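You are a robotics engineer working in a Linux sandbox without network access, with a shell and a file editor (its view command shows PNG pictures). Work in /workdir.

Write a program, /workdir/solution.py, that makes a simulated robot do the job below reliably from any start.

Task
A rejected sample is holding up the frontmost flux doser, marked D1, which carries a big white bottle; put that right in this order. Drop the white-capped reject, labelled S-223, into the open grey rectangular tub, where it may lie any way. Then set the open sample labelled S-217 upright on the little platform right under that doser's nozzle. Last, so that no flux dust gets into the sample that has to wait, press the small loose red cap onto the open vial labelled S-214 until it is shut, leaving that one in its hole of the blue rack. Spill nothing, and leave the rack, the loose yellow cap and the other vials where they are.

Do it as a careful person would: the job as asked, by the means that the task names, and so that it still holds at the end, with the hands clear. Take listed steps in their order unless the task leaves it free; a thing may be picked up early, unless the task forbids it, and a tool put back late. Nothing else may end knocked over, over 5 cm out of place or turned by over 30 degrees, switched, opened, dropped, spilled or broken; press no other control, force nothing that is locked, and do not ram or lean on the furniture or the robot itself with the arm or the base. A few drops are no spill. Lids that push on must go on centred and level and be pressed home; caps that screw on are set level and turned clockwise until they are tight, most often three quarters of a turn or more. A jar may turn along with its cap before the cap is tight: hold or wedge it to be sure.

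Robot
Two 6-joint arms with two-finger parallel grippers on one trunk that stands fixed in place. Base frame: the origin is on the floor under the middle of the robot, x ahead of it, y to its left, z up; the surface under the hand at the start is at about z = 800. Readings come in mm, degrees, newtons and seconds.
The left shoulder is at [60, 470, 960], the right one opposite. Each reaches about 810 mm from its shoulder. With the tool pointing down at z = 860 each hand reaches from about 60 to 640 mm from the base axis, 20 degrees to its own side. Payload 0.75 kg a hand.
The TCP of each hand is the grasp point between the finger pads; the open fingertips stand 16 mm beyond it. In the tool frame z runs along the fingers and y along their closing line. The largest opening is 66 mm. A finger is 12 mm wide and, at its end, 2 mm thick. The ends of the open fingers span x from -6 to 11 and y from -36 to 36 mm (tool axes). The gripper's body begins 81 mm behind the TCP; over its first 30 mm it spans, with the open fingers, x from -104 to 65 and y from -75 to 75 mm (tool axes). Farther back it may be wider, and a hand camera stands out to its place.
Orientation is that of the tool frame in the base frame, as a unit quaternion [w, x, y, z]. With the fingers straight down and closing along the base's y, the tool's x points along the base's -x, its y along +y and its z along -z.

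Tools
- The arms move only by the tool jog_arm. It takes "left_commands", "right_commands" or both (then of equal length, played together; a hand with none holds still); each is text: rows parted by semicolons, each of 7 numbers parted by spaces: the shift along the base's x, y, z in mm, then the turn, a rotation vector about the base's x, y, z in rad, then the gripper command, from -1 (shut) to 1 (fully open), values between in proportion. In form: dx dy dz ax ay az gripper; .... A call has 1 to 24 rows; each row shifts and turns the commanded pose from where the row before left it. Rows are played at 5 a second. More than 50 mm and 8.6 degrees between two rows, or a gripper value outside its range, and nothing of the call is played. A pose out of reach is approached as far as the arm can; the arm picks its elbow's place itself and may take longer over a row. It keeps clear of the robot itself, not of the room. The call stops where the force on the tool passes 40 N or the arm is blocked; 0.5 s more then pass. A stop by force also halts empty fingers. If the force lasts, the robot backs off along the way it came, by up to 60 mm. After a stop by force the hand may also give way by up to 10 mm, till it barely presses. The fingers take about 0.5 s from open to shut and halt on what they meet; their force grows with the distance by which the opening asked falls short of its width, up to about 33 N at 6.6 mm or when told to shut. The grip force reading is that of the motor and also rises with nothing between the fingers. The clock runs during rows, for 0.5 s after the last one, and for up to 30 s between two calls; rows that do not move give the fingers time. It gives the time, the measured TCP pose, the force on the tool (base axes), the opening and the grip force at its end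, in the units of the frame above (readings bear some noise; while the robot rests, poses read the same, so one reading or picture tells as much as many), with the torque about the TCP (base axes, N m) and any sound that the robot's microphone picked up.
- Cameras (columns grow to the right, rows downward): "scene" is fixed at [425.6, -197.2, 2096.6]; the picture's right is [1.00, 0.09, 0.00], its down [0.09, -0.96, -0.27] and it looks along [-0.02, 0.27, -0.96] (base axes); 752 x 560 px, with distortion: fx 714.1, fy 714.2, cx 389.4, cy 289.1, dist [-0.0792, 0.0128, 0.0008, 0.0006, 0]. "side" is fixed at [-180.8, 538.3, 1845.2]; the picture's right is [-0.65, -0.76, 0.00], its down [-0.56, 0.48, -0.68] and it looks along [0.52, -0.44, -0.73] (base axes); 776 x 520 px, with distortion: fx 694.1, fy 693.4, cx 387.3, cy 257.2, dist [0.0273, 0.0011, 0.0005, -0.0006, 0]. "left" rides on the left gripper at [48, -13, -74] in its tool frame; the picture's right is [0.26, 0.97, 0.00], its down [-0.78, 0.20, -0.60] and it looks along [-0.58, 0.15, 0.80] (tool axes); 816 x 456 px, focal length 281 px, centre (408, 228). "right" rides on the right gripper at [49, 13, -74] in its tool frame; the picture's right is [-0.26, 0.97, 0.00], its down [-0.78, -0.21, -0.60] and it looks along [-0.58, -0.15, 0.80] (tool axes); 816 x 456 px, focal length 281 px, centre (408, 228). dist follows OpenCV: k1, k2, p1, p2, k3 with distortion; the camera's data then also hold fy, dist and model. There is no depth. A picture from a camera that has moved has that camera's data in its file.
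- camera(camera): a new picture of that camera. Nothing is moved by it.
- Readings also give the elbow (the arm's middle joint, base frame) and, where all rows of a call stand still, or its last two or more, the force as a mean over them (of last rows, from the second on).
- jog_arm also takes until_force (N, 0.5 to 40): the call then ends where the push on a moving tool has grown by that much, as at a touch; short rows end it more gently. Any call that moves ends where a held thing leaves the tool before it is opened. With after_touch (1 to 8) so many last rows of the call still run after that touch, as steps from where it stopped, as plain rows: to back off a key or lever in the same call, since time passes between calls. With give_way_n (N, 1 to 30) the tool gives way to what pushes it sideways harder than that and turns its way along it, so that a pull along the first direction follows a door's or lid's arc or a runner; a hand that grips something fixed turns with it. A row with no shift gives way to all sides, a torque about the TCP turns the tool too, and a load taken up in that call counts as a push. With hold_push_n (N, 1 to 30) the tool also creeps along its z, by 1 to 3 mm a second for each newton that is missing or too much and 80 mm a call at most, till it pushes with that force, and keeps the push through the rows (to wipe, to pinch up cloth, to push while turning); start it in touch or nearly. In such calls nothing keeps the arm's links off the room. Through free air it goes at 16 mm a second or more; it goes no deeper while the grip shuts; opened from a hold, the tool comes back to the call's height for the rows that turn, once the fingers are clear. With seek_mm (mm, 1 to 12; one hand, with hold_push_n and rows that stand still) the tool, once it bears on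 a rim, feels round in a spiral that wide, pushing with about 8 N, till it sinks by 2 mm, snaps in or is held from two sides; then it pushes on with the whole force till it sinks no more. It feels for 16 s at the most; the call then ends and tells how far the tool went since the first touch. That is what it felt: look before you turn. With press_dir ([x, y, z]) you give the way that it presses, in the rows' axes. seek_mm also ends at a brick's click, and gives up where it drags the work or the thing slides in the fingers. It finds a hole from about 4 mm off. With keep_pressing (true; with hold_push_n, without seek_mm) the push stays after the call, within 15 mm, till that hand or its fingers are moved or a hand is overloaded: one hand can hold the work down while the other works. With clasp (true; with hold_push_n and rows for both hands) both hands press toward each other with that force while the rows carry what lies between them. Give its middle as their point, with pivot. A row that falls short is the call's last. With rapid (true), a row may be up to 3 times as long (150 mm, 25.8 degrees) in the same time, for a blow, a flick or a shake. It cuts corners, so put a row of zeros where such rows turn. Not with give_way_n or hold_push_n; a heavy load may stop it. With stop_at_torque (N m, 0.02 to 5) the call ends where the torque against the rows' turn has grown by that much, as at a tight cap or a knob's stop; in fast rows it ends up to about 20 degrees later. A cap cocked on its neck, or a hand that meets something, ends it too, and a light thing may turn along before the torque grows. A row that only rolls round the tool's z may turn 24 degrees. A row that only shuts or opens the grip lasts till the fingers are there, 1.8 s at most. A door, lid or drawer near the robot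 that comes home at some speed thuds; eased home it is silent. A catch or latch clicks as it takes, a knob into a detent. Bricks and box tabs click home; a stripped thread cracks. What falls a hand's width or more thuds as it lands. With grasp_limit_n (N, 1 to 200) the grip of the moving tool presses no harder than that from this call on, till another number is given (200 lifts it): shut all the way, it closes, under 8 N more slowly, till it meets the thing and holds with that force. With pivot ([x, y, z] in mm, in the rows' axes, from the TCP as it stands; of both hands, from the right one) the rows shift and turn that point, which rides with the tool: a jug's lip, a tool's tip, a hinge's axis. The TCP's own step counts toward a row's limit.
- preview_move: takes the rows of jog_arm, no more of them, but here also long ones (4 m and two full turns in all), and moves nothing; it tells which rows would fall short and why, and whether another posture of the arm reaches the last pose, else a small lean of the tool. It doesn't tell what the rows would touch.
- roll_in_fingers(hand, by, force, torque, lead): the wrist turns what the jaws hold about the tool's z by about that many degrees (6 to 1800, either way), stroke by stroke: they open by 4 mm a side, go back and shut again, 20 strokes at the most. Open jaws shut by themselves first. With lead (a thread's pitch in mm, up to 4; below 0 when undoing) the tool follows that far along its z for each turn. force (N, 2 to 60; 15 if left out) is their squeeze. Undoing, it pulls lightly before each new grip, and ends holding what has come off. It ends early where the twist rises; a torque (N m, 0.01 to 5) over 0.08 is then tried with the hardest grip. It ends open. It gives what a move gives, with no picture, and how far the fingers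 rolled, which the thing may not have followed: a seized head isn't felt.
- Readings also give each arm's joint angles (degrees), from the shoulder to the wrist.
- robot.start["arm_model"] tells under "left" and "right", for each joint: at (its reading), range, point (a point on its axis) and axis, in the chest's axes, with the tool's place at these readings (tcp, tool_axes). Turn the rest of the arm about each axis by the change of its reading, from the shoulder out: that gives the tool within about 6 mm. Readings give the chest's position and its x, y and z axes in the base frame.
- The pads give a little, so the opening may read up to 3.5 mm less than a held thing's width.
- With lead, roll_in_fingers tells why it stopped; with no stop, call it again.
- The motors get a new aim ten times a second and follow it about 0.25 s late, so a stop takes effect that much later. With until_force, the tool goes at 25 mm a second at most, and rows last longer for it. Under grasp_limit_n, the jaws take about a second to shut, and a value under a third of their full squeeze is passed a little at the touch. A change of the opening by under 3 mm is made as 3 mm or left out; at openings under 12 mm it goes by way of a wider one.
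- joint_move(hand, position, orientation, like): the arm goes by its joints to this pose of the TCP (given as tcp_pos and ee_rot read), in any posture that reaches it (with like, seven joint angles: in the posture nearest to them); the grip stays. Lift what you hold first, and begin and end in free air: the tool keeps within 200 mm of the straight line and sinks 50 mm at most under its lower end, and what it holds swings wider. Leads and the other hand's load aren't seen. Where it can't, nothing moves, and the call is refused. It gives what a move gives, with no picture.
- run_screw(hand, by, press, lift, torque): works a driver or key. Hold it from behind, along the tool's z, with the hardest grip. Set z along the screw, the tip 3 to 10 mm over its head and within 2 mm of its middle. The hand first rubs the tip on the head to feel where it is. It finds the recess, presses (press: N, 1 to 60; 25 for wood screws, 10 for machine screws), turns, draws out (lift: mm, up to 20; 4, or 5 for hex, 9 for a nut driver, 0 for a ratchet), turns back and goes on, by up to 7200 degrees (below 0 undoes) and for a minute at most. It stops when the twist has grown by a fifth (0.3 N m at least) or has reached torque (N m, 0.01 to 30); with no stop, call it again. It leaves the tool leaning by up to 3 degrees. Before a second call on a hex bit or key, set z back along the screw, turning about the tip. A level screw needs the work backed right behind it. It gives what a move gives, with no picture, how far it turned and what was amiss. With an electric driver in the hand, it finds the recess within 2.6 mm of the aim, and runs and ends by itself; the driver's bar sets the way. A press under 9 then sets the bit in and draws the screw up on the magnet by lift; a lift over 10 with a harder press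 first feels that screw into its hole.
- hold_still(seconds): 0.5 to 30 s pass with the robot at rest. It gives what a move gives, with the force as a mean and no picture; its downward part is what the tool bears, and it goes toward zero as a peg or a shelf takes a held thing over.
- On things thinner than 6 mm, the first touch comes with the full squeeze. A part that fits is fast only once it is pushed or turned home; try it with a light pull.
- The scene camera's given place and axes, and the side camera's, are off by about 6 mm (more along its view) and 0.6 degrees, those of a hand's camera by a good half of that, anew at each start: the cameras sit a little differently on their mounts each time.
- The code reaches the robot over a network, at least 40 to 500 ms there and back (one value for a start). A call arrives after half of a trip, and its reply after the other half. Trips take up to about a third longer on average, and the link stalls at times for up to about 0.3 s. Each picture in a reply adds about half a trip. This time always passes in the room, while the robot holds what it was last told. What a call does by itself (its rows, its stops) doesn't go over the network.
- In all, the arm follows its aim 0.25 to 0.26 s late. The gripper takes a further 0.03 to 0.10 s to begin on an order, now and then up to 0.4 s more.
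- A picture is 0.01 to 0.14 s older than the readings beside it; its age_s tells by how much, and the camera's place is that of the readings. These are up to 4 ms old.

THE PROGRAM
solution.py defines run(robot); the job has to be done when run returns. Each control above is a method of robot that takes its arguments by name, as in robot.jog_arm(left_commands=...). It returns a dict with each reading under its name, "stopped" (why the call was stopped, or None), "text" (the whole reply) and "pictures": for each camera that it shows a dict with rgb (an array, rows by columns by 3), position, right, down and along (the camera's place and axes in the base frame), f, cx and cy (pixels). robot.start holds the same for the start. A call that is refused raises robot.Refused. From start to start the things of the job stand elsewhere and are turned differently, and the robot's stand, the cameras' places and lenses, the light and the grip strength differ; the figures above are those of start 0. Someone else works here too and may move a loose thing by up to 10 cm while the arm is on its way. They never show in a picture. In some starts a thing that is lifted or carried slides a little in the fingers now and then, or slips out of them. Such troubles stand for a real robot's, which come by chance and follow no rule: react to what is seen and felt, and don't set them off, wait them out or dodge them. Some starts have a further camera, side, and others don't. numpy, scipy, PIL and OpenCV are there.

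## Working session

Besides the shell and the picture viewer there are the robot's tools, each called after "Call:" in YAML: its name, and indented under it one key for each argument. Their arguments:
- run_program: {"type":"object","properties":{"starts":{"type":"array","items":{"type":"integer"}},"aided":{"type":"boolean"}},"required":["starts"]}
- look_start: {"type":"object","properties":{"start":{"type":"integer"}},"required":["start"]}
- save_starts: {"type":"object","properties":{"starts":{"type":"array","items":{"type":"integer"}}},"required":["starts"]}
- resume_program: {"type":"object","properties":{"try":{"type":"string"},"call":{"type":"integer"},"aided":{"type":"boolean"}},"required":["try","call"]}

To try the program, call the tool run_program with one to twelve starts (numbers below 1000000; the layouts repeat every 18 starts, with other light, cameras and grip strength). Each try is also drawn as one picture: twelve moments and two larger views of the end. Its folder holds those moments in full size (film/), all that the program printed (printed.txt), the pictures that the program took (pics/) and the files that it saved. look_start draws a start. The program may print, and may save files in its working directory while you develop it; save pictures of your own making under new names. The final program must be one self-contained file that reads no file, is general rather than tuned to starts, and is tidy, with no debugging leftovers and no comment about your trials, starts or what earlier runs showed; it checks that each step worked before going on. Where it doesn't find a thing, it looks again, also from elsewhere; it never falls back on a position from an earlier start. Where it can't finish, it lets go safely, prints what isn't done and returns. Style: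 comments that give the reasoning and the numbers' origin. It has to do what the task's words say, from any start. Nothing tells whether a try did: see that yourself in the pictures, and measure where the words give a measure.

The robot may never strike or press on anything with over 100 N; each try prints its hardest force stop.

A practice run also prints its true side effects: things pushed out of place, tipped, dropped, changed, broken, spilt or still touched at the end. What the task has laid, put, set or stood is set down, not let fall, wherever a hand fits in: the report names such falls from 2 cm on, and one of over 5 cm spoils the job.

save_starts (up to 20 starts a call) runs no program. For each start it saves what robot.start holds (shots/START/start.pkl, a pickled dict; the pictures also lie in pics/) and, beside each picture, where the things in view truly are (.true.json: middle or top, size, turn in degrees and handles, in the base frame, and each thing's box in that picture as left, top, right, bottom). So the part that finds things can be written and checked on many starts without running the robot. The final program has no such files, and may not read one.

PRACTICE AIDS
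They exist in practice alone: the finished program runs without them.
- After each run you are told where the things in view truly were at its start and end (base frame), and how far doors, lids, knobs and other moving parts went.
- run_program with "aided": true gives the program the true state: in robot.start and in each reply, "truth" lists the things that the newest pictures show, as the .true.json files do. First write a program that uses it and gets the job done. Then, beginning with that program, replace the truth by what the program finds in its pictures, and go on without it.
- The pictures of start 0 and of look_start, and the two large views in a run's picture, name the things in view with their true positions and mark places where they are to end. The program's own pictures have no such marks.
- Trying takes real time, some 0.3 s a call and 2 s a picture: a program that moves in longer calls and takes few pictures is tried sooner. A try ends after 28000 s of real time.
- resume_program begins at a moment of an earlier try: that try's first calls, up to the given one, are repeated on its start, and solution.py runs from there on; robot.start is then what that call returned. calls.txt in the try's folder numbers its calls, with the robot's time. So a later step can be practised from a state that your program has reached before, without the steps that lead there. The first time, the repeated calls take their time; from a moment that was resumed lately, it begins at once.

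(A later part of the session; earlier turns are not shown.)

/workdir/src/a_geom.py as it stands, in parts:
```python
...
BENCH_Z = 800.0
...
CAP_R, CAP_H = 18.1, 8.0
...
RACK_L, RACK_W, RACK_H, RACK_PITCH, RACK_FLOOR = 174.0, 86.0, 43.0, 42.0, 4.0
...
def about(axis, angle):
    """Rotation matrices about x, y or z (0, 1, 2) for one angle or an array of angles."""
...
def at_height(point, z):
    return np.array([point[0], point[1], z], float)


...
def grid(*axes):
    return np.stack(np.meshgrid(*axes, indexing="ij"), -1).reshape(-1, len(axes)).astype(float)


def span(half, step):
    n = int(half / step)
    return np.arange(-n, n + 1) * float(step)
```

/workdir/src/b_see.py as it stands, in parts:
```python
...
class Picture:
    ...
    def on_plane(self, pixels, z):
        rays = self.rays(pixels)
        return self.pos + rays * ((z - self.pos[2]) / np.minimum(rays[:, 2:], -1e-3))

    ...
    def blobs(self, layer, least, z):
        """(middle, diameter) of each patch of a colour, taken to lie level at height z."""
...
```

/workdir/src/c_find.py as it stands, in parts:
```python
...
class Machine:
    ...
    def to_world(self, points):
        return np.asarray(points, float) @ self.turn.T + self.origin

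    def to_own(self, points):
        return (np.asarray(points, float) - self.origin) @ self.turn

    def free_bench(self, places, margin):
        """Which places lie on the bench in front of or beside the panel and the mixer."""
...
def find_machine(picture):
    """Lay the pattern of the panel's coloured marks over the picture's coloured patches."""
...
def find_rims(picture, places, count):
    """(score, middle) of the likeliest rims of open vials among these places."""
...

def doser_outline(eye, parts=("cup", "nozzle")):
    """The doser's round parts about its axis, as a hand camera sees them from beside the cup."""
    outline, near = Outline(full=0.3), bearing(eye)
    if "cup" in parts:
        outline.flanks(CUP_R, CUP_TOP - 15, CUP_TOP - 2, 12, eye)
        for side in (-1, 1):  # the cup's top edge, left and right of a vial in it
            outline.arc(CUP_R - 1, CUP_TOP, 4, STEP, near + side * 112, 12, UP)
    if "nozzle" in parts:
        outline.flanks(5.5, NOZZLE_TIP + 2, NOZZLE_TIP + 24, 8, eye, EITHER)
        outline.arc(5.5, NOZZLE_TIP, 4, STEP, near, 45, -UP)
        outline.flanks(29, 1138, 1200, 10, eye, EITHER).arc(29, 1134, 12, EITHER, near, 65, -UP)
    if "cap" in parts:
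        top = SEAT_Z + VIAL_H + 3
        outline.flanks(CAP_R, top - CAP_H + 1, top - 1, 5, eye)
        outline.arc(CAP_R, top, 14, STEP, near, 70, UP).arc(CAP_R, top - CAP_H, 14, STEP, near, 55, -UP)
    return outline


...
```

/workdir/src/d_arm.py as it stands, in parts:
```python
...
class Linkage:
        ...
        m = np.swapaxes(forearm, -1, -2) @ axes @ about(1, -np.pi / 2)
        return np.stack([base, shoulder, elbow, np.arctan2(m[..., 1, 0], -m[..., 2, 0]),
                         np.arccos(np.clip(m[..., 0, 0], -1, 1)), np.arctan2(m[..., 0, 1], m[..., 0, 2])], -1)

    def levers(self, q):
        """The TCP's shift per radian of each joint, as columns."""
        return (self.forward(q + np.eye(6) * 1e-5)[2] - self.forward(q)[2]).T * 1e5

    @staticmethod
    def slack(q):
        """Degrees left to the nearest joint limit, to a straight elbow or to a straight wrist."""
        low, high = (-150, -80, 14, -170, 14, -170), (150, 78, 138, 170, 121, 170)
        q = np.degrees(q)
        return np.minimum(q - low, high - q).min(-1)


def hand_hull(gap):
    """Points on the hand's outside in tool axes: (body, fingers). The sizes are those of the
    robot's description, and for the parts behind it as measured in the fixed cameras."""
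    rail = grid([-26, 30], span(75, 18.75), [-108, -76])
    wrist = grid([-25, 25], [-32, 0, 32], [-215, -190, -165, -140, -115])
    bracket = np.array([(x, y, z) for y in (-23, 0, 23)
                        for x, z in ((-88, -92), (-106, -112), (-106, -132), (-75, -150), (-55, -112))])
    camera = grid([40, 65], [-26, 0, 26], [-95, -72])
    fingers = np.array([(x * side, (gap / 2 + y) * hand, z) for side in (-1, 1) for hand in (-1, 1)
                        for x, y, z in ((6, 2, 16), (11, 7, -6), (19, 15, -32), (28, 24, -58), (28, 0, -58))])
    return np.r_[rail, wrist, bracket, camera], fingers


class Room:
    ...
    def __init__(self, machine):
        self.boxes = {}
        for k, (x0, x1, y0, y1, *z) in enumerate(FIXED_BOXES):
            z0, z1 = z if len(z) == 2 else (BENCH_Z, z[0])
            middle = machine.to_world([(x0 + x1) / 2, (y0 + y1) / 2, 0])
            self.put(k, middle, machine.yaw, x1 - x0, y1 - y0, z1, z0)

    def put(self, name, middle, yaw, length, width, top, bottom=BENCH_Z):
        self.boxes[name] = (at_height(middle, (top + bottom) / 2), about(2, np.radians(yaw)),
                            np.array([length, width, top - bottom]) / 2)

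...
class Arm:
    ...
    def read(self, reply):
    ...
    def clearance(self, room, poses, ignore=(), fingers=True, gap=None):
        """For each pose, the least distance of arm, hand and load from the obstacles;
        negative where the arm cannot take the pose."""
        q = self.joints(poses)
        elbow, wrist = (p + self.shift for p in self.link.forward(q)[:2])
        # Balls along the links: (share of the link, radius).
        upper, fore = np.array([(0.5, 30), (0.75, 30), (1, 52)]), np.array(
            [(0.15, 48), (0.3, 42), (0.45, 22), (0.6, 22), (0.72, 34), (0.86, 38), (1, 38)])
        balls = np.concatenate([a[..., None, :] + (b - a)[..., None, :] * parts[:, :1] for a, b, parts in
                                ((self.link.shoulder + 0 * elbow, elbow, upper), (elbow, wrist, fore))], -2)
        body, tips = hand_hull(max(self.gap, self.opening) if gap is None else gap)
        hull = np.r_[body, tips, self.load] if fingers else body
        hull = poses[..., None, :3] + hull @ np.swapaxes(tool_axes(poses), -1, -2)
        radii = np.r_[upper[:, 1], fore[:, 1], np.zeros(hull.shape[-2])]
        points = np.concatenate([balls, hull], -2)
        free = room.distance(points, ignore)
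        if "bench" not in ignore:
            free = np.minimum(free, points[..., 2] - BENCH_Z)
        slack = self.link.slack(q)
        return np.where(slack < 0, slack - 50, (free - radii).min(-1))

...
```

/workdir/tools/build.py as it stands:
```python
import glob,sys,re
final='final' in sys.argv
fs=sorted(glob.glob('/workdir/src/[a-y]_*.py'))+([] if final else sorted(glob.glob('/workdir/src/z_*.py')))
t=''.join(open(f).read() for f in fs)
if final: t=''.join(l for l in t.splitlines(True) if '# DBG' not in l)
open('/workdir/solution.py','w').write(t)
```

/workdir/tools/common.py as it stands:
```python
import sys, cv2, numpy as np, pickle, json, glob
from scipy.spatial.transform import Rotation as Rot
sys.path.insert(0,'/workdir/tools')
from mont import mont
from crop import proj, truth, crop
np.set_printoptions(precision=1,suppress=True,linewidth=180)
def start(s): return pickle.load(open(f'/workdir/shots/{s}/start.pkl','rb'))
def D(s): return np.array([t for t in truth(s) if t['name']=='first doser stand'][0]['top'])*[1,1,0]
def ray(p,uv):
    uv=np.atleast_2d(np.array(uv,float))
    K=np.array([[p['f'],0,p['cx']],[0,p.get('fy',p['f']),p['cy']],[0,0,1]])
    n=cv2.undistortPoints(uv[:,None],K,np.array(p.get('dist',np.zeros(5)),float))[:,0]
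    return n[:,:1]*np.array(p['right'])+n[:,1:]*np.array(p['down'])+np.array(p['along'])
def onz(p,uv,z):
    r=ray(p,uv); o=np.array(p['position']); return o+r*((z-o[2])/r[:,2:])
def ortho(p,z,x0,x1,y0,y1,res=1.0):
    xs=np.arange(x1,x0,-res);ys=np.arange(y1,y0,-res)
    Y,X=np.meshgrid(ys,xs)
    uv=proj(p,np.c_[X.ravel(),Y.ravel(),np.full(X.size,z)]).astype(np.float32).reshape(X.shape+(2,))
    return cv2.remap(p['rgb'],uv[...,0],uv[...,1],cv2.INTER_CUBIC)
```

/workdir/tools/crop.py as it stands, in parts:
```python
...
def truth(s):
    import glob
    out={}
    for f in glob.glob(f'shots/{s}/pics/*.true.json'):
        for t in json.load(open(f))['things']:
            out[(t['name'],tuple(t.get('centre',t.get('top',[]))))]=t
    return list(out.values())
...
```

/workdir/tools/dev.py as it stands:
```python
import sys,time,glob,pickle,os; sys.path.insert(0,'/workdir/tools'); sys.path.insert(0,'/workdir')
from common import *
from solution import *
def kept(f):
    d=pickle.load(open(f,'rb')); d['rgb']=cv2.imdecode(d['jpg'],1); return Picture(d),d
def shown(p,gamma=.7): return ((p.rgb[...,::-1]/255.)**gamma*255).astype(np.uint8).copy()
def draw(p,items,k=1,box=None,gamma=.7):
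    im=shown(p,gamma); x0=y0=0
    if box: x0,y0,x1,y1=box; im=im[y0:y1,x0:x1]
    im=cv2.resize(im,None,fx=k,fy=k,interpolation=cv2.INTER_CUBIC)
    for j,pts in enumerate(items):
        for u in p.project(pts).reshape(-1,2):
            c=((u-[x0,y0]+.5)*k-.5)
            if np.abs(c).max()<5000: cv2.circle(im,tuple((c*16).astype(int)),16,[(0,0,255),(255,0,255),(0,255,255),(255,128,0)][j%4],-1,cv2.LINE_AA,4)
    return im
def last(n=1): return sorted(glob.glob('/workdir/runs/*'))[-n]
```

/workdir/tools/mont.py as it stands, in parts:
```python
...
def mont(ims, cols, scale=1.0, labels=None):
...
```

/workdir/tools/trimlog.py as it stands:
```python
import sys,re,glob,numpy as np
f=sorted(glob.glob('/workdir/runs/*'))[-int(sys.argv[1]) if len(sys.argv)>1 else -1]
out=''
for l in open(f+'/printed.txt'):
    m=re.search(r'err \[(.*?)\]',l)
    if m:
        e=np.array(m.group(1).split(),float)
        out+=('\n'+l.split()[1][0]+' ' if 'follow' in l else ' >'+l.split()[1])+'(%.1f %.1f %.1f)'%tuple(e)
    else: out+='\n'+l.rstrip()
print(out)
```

```bash
cd /workdir && python3 tools/trimlog.py
```

```text
l (-0.8 -1.7 -0.8)
r (-1.7 0.3 3.0)
l (-2.0 0.0 3.8) >3(-0.7 0.6 -1.8) >3(0.2 1.3 -0.7) >3(0.5 -1.7 0.6) >3(0.6 -0.1 -0.6)
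creep [ 0.4  0.5 -0.7]
l (-0.9 0.6 1.7) >3(-1.1 0.8 -0.7) >3(-0.4 0.5 -0.7)
l (0.4 1.2 -0.3) >3(-0.5 -0.4 -1.0)
l (-0.5 -0.0 -0.3)
l (0.4 -0.7 0.4) >3(0.6 -0.5 -0.5) >3(0.2 -1.0 0.6) >3(0.4 1.0 -0.6) >3(-2.0 0.2 -0.6) >3(0.8 0.9 -0.3) >3(-0.0 0.2 -0.6)
creep [0.7 0.1 0.1]
l (1.7 -0.6 -0.6) >3(-1.8 1.4 -1.5) >3(-1.8 -0.9 -1.7) >3(-0.7 0.7 -1.3) >3(0.7 -1.0 -3.1) >3(-0.1 1.5 -0.9) >3(0.8 0.1 0.3) >3(0.6 -0.3 1.4) >3(-0.6 0.5 0.0)
l (-2.2 0.9 -0.5) >3(-0.2 0.6 -1.7) >3(-0.6 -0.9 0.3) >3(0.1 -0.1 -0.7)
l (0.1 -0.3 -1.6) >3(0.9 -1.1 -1.6) >3(0.3 -1.0 0.7) >3(-0.3 0.9 -0.5) >3(0.7 0.2 0.9)
l (-1.8 0.1 -1.6) >3(0.2 -1.9 0.3) >3(1.1 0.0 -1.2) >3(-0.6 0.5 -1.5) >3(-0.6 -0.3 0.4)
creep [0.4 0.2 0.2]
l (0.4 -0.4 -0.6)
l (-0.1 -0.1 1.2)
l (1.6 0.4 -1.9) >3(-0.9 -0.4 -0.1) >3(-1.4 1.0 -1.3) >3(0.3 0.2 0.3)
[[ 0.   0.6 -0.9 -0.6  0.2  0.4]
 [ 0.2  0.  -1.1 -0.3  0.5  1. ]]
r (-1.1 -2.0 3.3) >3(-0.3 -1.2 1.2) >3(-1.3 0.5 -0.4) >3(-0.4 0.5 -1.1)
creep [0.3 0.8 0.2]
r (2.5 1.5 1.5) >3(1.5 -0.6 -0.5) >3(-1.1 -0.3 -1.0) >3(-1.5 -0.5 -0.7) >3(0.1 0.3 1.6) >3(0.4 0.2 -1.4)
r (1.3 2.3 1.7) >3(-0.1 -0.7 -0.5) >3(-1.3 -1.5 0.0) >3(1.7 0.7 -0.9) >3(-0.6 -0.1 1.2)
r (-0.5 0.4 0.0)
r (0.7 -1.3 0.1) >3(-1.0 1.1 0.4) >3(-0.1 0.2 -0.5)
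creep [0.3 0.7 0.5]
r (1.1 1.1 0.1) >3(2.5 -0.7 -0.8) >3(-0.5 -0.9 0.4) >3(-0.5 -0.5 -0.4)
r (-0.1 0.0 0.6)
r (0.3 0.4 -0.8)
r (0.5 -0.2 -0.4)
creep [-0.5 -0.5  0.4]
r (-0.2 0.1 0.1)
r (-2.1 -2.2 0.5) >3(-1.1 1.2 0.6) >3(2.0 -0.4 0.1) >3(-1.1 -0.3 0.1) >3(1.0 -0.7 0.3) >3(1.4 0.9 -0.0) >3(-2.3 -0.3 -1.0) >3(-1.0 0.9 0.1) >3(-0.1 -0.4 0.6)
r (1.0 1.4 -0.4) >3(0.8 -1.8 -0.3) >3(-0.2 -0.1 -0.4)
[[-0.   0.7 -1.  -0.   0.5 -0. ]
 [ 0.1  0.9 -0.6 -0.   0.5  0. ]]
```

```bash
cd /workdir && python3 - <<'E'
exec(open('/workdir/tools/dev.py').read())
ims=[];lab=[]
for s in list(range(0,18))+[20,21,25,30,33,40]:
    st=start(s); P=Picture(st['pictures']['scene']); m=find_machine(P)
    T=[t for t in truth(s) if t['name']=='sample vial' and t['centre'][2]>833]
    if not T: print(s,'hidden'); continue
    c=np.array(T[0]['centre'])-D(s); c=m.to_world(c)
    im=ortho(st['pictures']['scene'],843,c[0]-45,c[0]+95,c[1]-175,c[1]+45,0.7)
    ims.append(((im[...,::-1]/255.)**.8*255).astype(np.uint8)); lab.append(s)
cv2.imwrite('view/a.png',mont(ims,6,1,lab))
E
```

```text
(no output)
```

View /workdir/view/a.png

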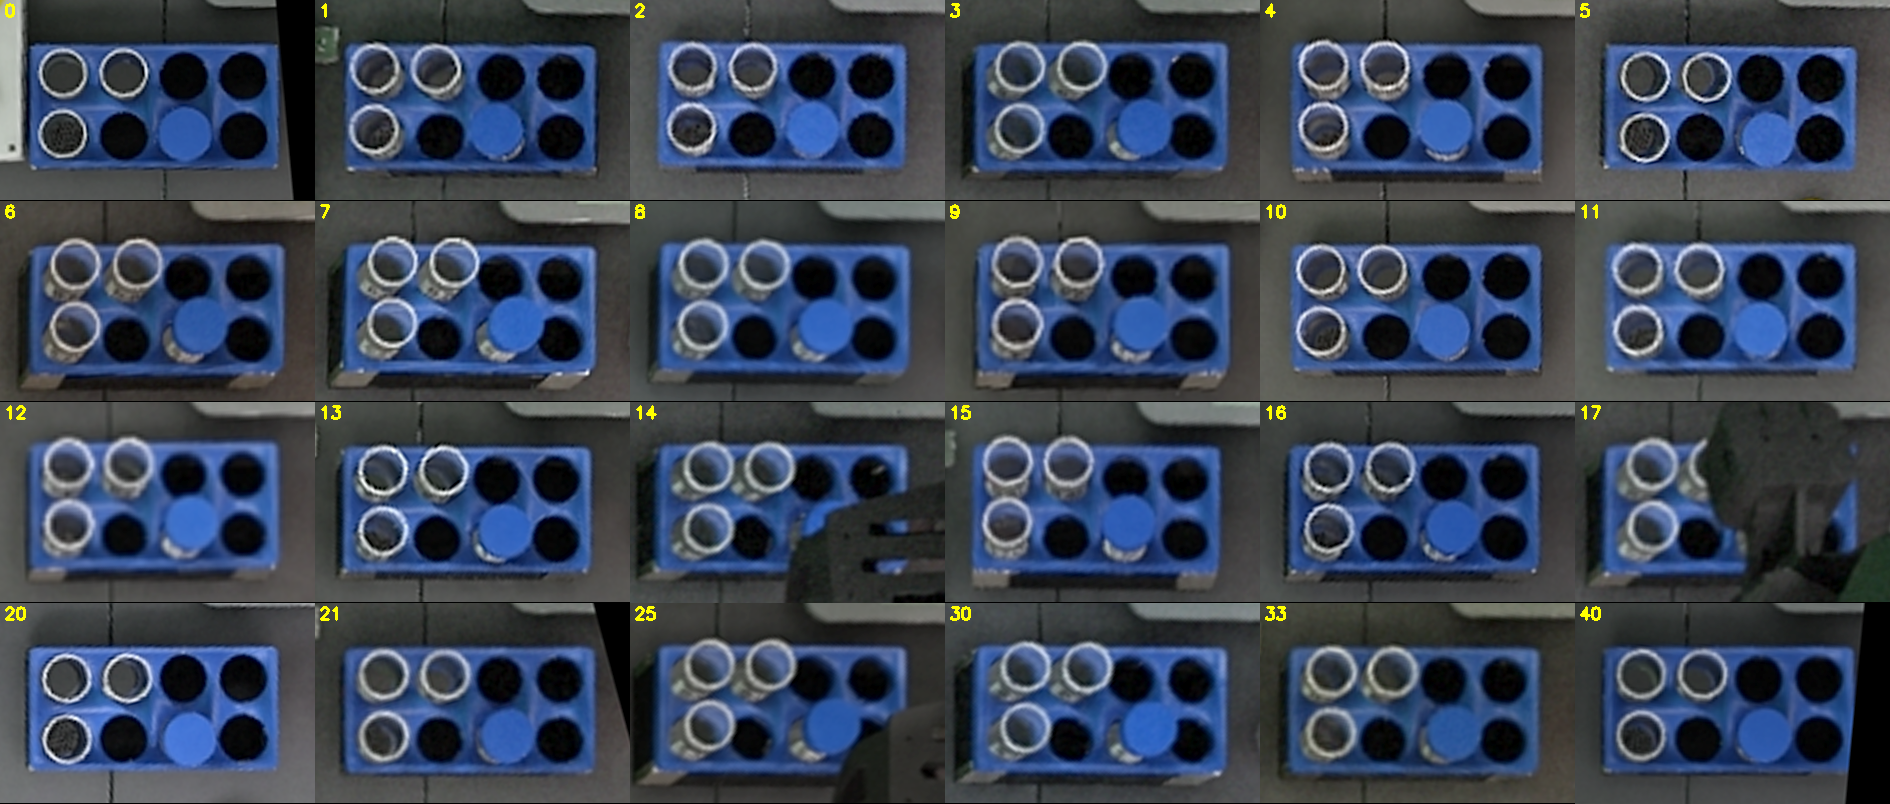

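```bash
cd /workdir && python3 - <<'E'
t=open('src/c_find.py').read()
t=t.replace('''def doser_outline(''','''def find_rack(picture):
    """(middle of its top, yaw of its long side) of the blue patch that has the rack's size, or None."""
    mask = (picture.layers["blue"] > 0.22).astype(np.uint8)
    for contour in cv2.findContours(mask, cv2.RETR_EXTERNAL, cv2.CHAIN_APPROX_SIMPLE)[0]:
        if cv2.contourArea(contour) > 500:
            top = picture.on_plane(contour, BENCH_Z + RACK_H)
            middle, (a, b), yaw = cv2.minAreaRect(top[:, :2].astype(np.float32))
            if abs(max(a, b) - RACK_L) < 15 and abs(min(a, b) - RACK_W) < 15:
                return at_height(middle, BENCH_Z + RACK_H), yaw + (90 if b > a else 0)
    return None


def rack_holes(middle, yaw):
    return middle + grid([-1.5, -0.5, 0.5, 1.5], [-0.5, 0.5], [0]) * RACK_PITCH @ about(2, np.radians(yaw)).T


def find_loose_caps(picture, machine, colour):
    """Middles of the tops of the small caps of this colour that lie on the bench."""
    return [middle for middle, size in picture.blobs(colour, 0.28, BENCH_Z + CAP_H)
            if abs(size - 2 * CAP_R) < 7 and machine.free_bench(middle[None], 10)[0]]


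def doser_outline(''')
open('src/c_find.py','w').write(t)
t=open('src/d_arm.py').read()
t=t.replace('''            self.put(k, middle, machine.yaw, x1 - x0, y1 - y0, z1, z0)
''','''            self.put(k, middle, machine.yaw, x1 - x0, y1 - y0, z1, z0)
''')
t=t.replace('''        slack = self.link.slack(q)
        return np.where(slack < 0''','''        slack = np.minimum(self.link.slack(q), self.link.over_trunk(wrist - self.shift))
        return np.where(slack < 0''')
t=t.replace('''

def hand_hull(gap):''','''
    @staticmethod
    def over_trunk(wrist):
        """Millimetres to spare between the wrist and the trunk's plate (x under 88, z under 882),
        from which the robot keeps the wrist's middle 55 mm away."""
        return np.hypot(np.maximum(wrist[..., 0] - 88, 0), np.maximum(wrist[..., 2] - 882, 0)) - 55


def hand_hull(gap):''')
open('src/d_arm.py','w').write(t)
E
python3 tools/build.py; python3 - <<'E'
exec(open('/workdir/tools/dev.py').read())
bad=0
for s in range(58):
    st=start(s); P=Picture(st['pictures']['scene']); m=find_machine(P)
    r=find_rack(P); caps=find_loose_caps(P,m,'red'); y=find_loose_caps(P,m,'yellow')
    T=[t for t in truth(s) if t['name']=='sample vial' and t['centre'][2]>833]
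    out=[s,len(caps),len(y),[m.to_own(c)[:2] for c in caps]]
    if r is not None:
        pl=(rack_holes(*r)[:,None]+grid(span(6,1.5),span(6,1.5),[23])).reshape(-1,3)
        f=find_rims(P,pl,5); out+=[round(r[1]-m.yaw),[round(a,2) for a,_ in f]]
        good=[p for a,p in f if a>.55]; v=min(good,key=lambda p:m.to_own(p)[0])
        out+=[(m.to_own(v)-(np.array(T[0]['centre'])-D(s)))[:2]]
    print(*out)
E
```

```text
0 1 1 [array([-354.8, -390.6])] 90 [1.0, 1.0, 1.0, 0.28, 0.21] [-0.1  0.2]
1 2 1 [array([-116.2, -688.6]), array([-356.8, -390.6])] 91 [1.0, 1.0, 1.0, 0.28, 0.25] [-0.3 -0.4]
2 1 1 [array([-353.8, -390.2])] 91 [1.0, 1.0, 1.0, 0.27, 0.24] [1.4 1. ]
3 1 1 [array([-357.1, -389.9])] 90 [1.0, 1.0, 1.0, 0.27, 0.17] [-0.5 -0.6]
4 1 1 [array([-357. , -391.5])] 90 [1.0, 1.0, 1.0, 0.31, 0.25] [-0.8 -1.1]
5 2 1 [array([-282.1, -711.4]), array([-356.4, -390.5])] 90 [1.0, 1.0, 1.0, 0.29, 0.21] [-0.9 -0.7]
6 1 0 [array([-358.7, -390. ])] 91 [1.0, 1.0, 1.0, 0.34, 0.25] [-2.1 -1.5]
7 1 0 [array([-356.6, -390.9])] 91 [1.0, 1.0, 1.0, 0.28, 0.2] [ 0.8 -1.4]
8 1 1 [array([-356.1, -391. ])] 91 [1.0, 1.0, 1.0, 0.26, 0.16] [ 0.4 -0.5]
9 1 0 [array([-357.8, -392.8])] 91 [1.0, 1.0, 1.0, 0.32, 0.23] [-0.6 -3.3]
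10 2 1 [array([-244.7, -692.1]), array([-356.3, -391.8])] 91 [1.0, 1.0, 1.0, 0.24, 0.22] [-0.3 -1.2]
11 1 0 [array([-355.1, -391.4])] 91 [1.0, 1.0, 1.0, 0.31, 0.23] [-0.3 -1.6]
12 1 0 [array([-354.9, -391.6])] 92 [1.0, 1.0, 1.0, 0.24, 0.19] [ 0.7 -0.8]
13 1 1 [array([-355.2, -390. ])] 90 [1.0, 1.0, 1.0, 0.34, 0.25] [-0.6  0.7]
14 1 1 [array([-355.5, -389.3])] 91 [1.0, 1.0, 1.0, 0.27, 0.18] [0.3 0. ]
15 1 1 [array([-353.6, -390.5])] 91 [1.0, 1.0, 1.0, 0.32, 0.18] [1. 1.]
16 1 1 [array([-356. , -390.6])] 91 [1.0, 1.0, 1.0, 0.3, 0.21] [-0.4 -0.5]
17 1 0 [array([-356.8, -389.9])]
18 1 1 [array([-355.9, -390.7])] 90 [1.0, 1.0, 1.0, 0.29, 0.22] [-0.3 -0.3]
19 1 1 [array([-356.3, -391.4])] 90 [1.0, 1.0, 1.0, 0.22, 0.22] [-0.6 -0.4]
20 1 1 [array([-355.5, -390.4])] 90 [1.0, 1.0, 1.0, 0.31, 0.21] [0.6 0.3]
21 1 1 [array([-357.2, -390.3])] 90 [1.0, 1.0, 1.0, 0.23, 0.19] [-0.8 -0.6]
22 1 1 [array([-356.5, -390.1])] 91 [1.0, 1.0, 1.0, 0.28, 0.16] [ 0.2 -0.1]
23 1 0 [array([-354.5, -390.9])] 90 [1.0, 1.0, 1.0, 0.24, 0.23] [ 1.  -0.5]
24 1 1 [array([-356.7, -390.3])] 90 [1.0, 1.0, 1.0, 0.27, 0.14] [-0.6 -0.7]
25 2 0 [array([-354.6, -389.5]), array([-185.5, -740.3])] 91 [1.0, 1.0, 1.0, 0.25, 0.15] [1.1 0.8]
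26 0 0 [] 90 [1.0, 1.0, 1.0, 0.24, 0.22] [-1.  -1.9]
27 1 0 [array([-354.8, -390.8])] 91 [1.0, 1.0, 1.0, 0.29, 0.21] [ 1.  -0.6]
28 1 1 [array([-355.5, -389.6])] 90 [1.0, 1.0, 1.0, 0.32, 0.24] [0.6 0.2]
29 1 0 [array([-356.7, -391.4])] 91 [1.0, 1.0, 1.0, 0.23, 0.22] [-0.9 -1.5]
30 1 0 [array([-355.9, -390.8])] 90 [1.0, 1.0, 1.0, 0.32, 0.19] [ 0.7 -1.1]
31 1 1 [array([-355.1, -389.6])] 91 [1.0, 1.0, 1.0, 0.24, 0.2] [0.1 1.2]
32 1 0 [array([-354., -391.])]
33 1 0 [array([-355.8, -389.9])] 91 [1.0, 1.0, 1.0, 0.26, 0.2] [-0.5  0.4]
34 1 1 [array([-354.7, -389.8])] 90 [1.0, 1.0, 1.0, 0.3, 0.21] [0.4 0.3]
35 1 1 [array([-353.9, -389.5])] 91 [1.0, 1.0, 1.0, 0.28, 0.14] [0.3 1.9]
36 1 1 [array([-353.4, -389.4])] 91 [1.0, 1.0, 1.0, 0.29, 0.18] [0.3 1.6]
37 1 0 [array([-357.7, -392.2])] 91 [1.0, 1.0, 1.0, 0.33, 0.23] [ 0.3 -1.5]
38 1 1 [array([-354.8, -389.3])] 90 [1.0, 1.0, 1.0, 0.39, 0.16] [-0.2  1.2]
39 1 1 [array([-356.2, -390. ])] 90 [1.0, 1.0, 1.0, 0.24, 0.14] [-0.6  0.2]
40 1 1 [array([-355.6, -390. ])] 90 [1.0, 1.0, 1.0, 0.25, 0.19] [-0.4  1.1]
41 1 1 [array([-355.4, -391. ])] 91 [1.0, 1.0, 1.0, 0.29, 0.22] [ 0.6 -1. ]
42 1 0 [array([-354.6, -390.2])] 91 [1.0, 1.0, 1.0, 0.33, 0.24] [ 1.4 -0. ]
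43 1 0 [array([-354.5, -389.3])] 90 [1.0, 1.0, 1.0, 0.15, 0.14] [0.3 1.8]
44 1 0 [array([-357.6, -391.4])] 91 [1.0, 1.0, 1.0, 0.28, 0.25] [-0.1 -2. ]
45 1 1 [array([-356.7, -391.5])] 91 [1.0, 1.0, 1.0, 0.28, 0.26] [ 0.1 -0.5]
46 1 1 [array([-355.6, -389.9])] 91 [1.0, 1.0, 1.0, 0.29, 0.17] [0.2 0.1]
47 1 1 [array([-354.8, -389.3])] 90 [1.0, 1.0, 1.0, 0.37, 0.17] [0.7 2. ]
48 1 0 [array([-354.1, -389.8])] 91 [1.0, 1.0, 1.0, 0.32, 0.25] [1.1 1.3]
49 1 1 [array([-357.6, -390.8])]
50 1 1 [array([-354.2, -387.9])] 90 [1.0, 1.0, 1.0, 0.43, 0.23] [1.  0.9]
51 1 1 [array([-356.4, -390.3])] 90 [1.0, 1.0, 1.0, 0.25, 0.17] [-1.1 -0.1]
52 1 0 [array([-357.3, -391.6])] 91 [1.0, 1.0, 1.0, 0.28, 0.24] [-0.2 -0.9]
53 1 1 [array([-354.8, -389.1])] 91 [1.0, 1.0, 1.0, 0.41, 0.18] [0.2 0.9]
54 1 1 [array([-356.1, -391.4])] 90 [1.0, 1.0, 1.0, 0.22, 0.21] [-1.2 -0.3]
55 1 0 [array([-357.2, -390.5])] 91 [1.0, 1.0, 1.0, 0.35, 0.25] [-0.8 -1.5]
56 1 1 [array([-353.6, -390.1])] 91 [1.0, 1.0, 1.0, 0.22, 0.21] [2.3 1.1]
57 1 0 [array([-355.6, -389.7])] 90 [1.0, 1.0, 1.0, 0.34, 0.2] [-0.6  0.8]
```

```bash
cd /workdir && python3 - <<'E'
exec(open('/workdir/tools/dev.py').read())
ims=[]
for s in (9,6,26,1,11,44):
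    st=start(s); P=Picture(st['pictures']['scene']); m=find_machine(P)
    for c in ('red','yellow'):
        print(s,c,[(m.to_own(p)[:2],round(d,1)) for p,d in P.blobs(c,.28,808) if m.free_bench(p[None],10)[0]])
    c=m.to_world([-356,-500,0]); im=ortho(st['pictures']['scene'],808,c[0]-60,c[0]+260,c[1]-260,c[1]+200,1)
    ims.append(im[...,::-1])
cv2.imwrite('view/a.png',mont(ims,3,1,(9,6,26,1,11,44)))
E
```

```text
9 red [(array([-357.8, -392.8]), np.float64(42.3)), (array([-245.1, -729.7]), np.float64(68.7))]
9 yellow [(array([-355.4, -623.5]), np.float64(44.7))]
6 red [(array([-358.7, -390. ]), np.float64(43.0)), (array([-241.8, -739.3]), np.float64(70.0))]
6 yellow [(array([-358.4, -622.1]), np.float64(44.6))]
26 red [(array([-357.8, -390.6]), np.float64(43.8)), (array([-199.6, -729.2]), np.float64(69.8))]
26 yellow [(array([-357.2, -621.2]), np.float64(45.1))]
1 red [(array([-116.2, -688.6]), np.float64(30.5)), (array([-356.8, -390.6]), np.float64(41.5))]
1 yellow [(array([-355.5, -621.2]), np.float64(42.0))]
11 red [(array([-244., -715.]), np.float64(65.8)), (array([-355.1, -391.4]), np.float64(42.1))]
11 yellow [(array([-353.9, -621.2]), np.float64(43.3))]
44 red [(array([-357.6, -391.4]), np.float64(42.7)), (array([-198.2, -731.6]), np.float64(69.5))]
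44 yellow [(array([-356.3, -622.7]), np.float64(44.7))]
```

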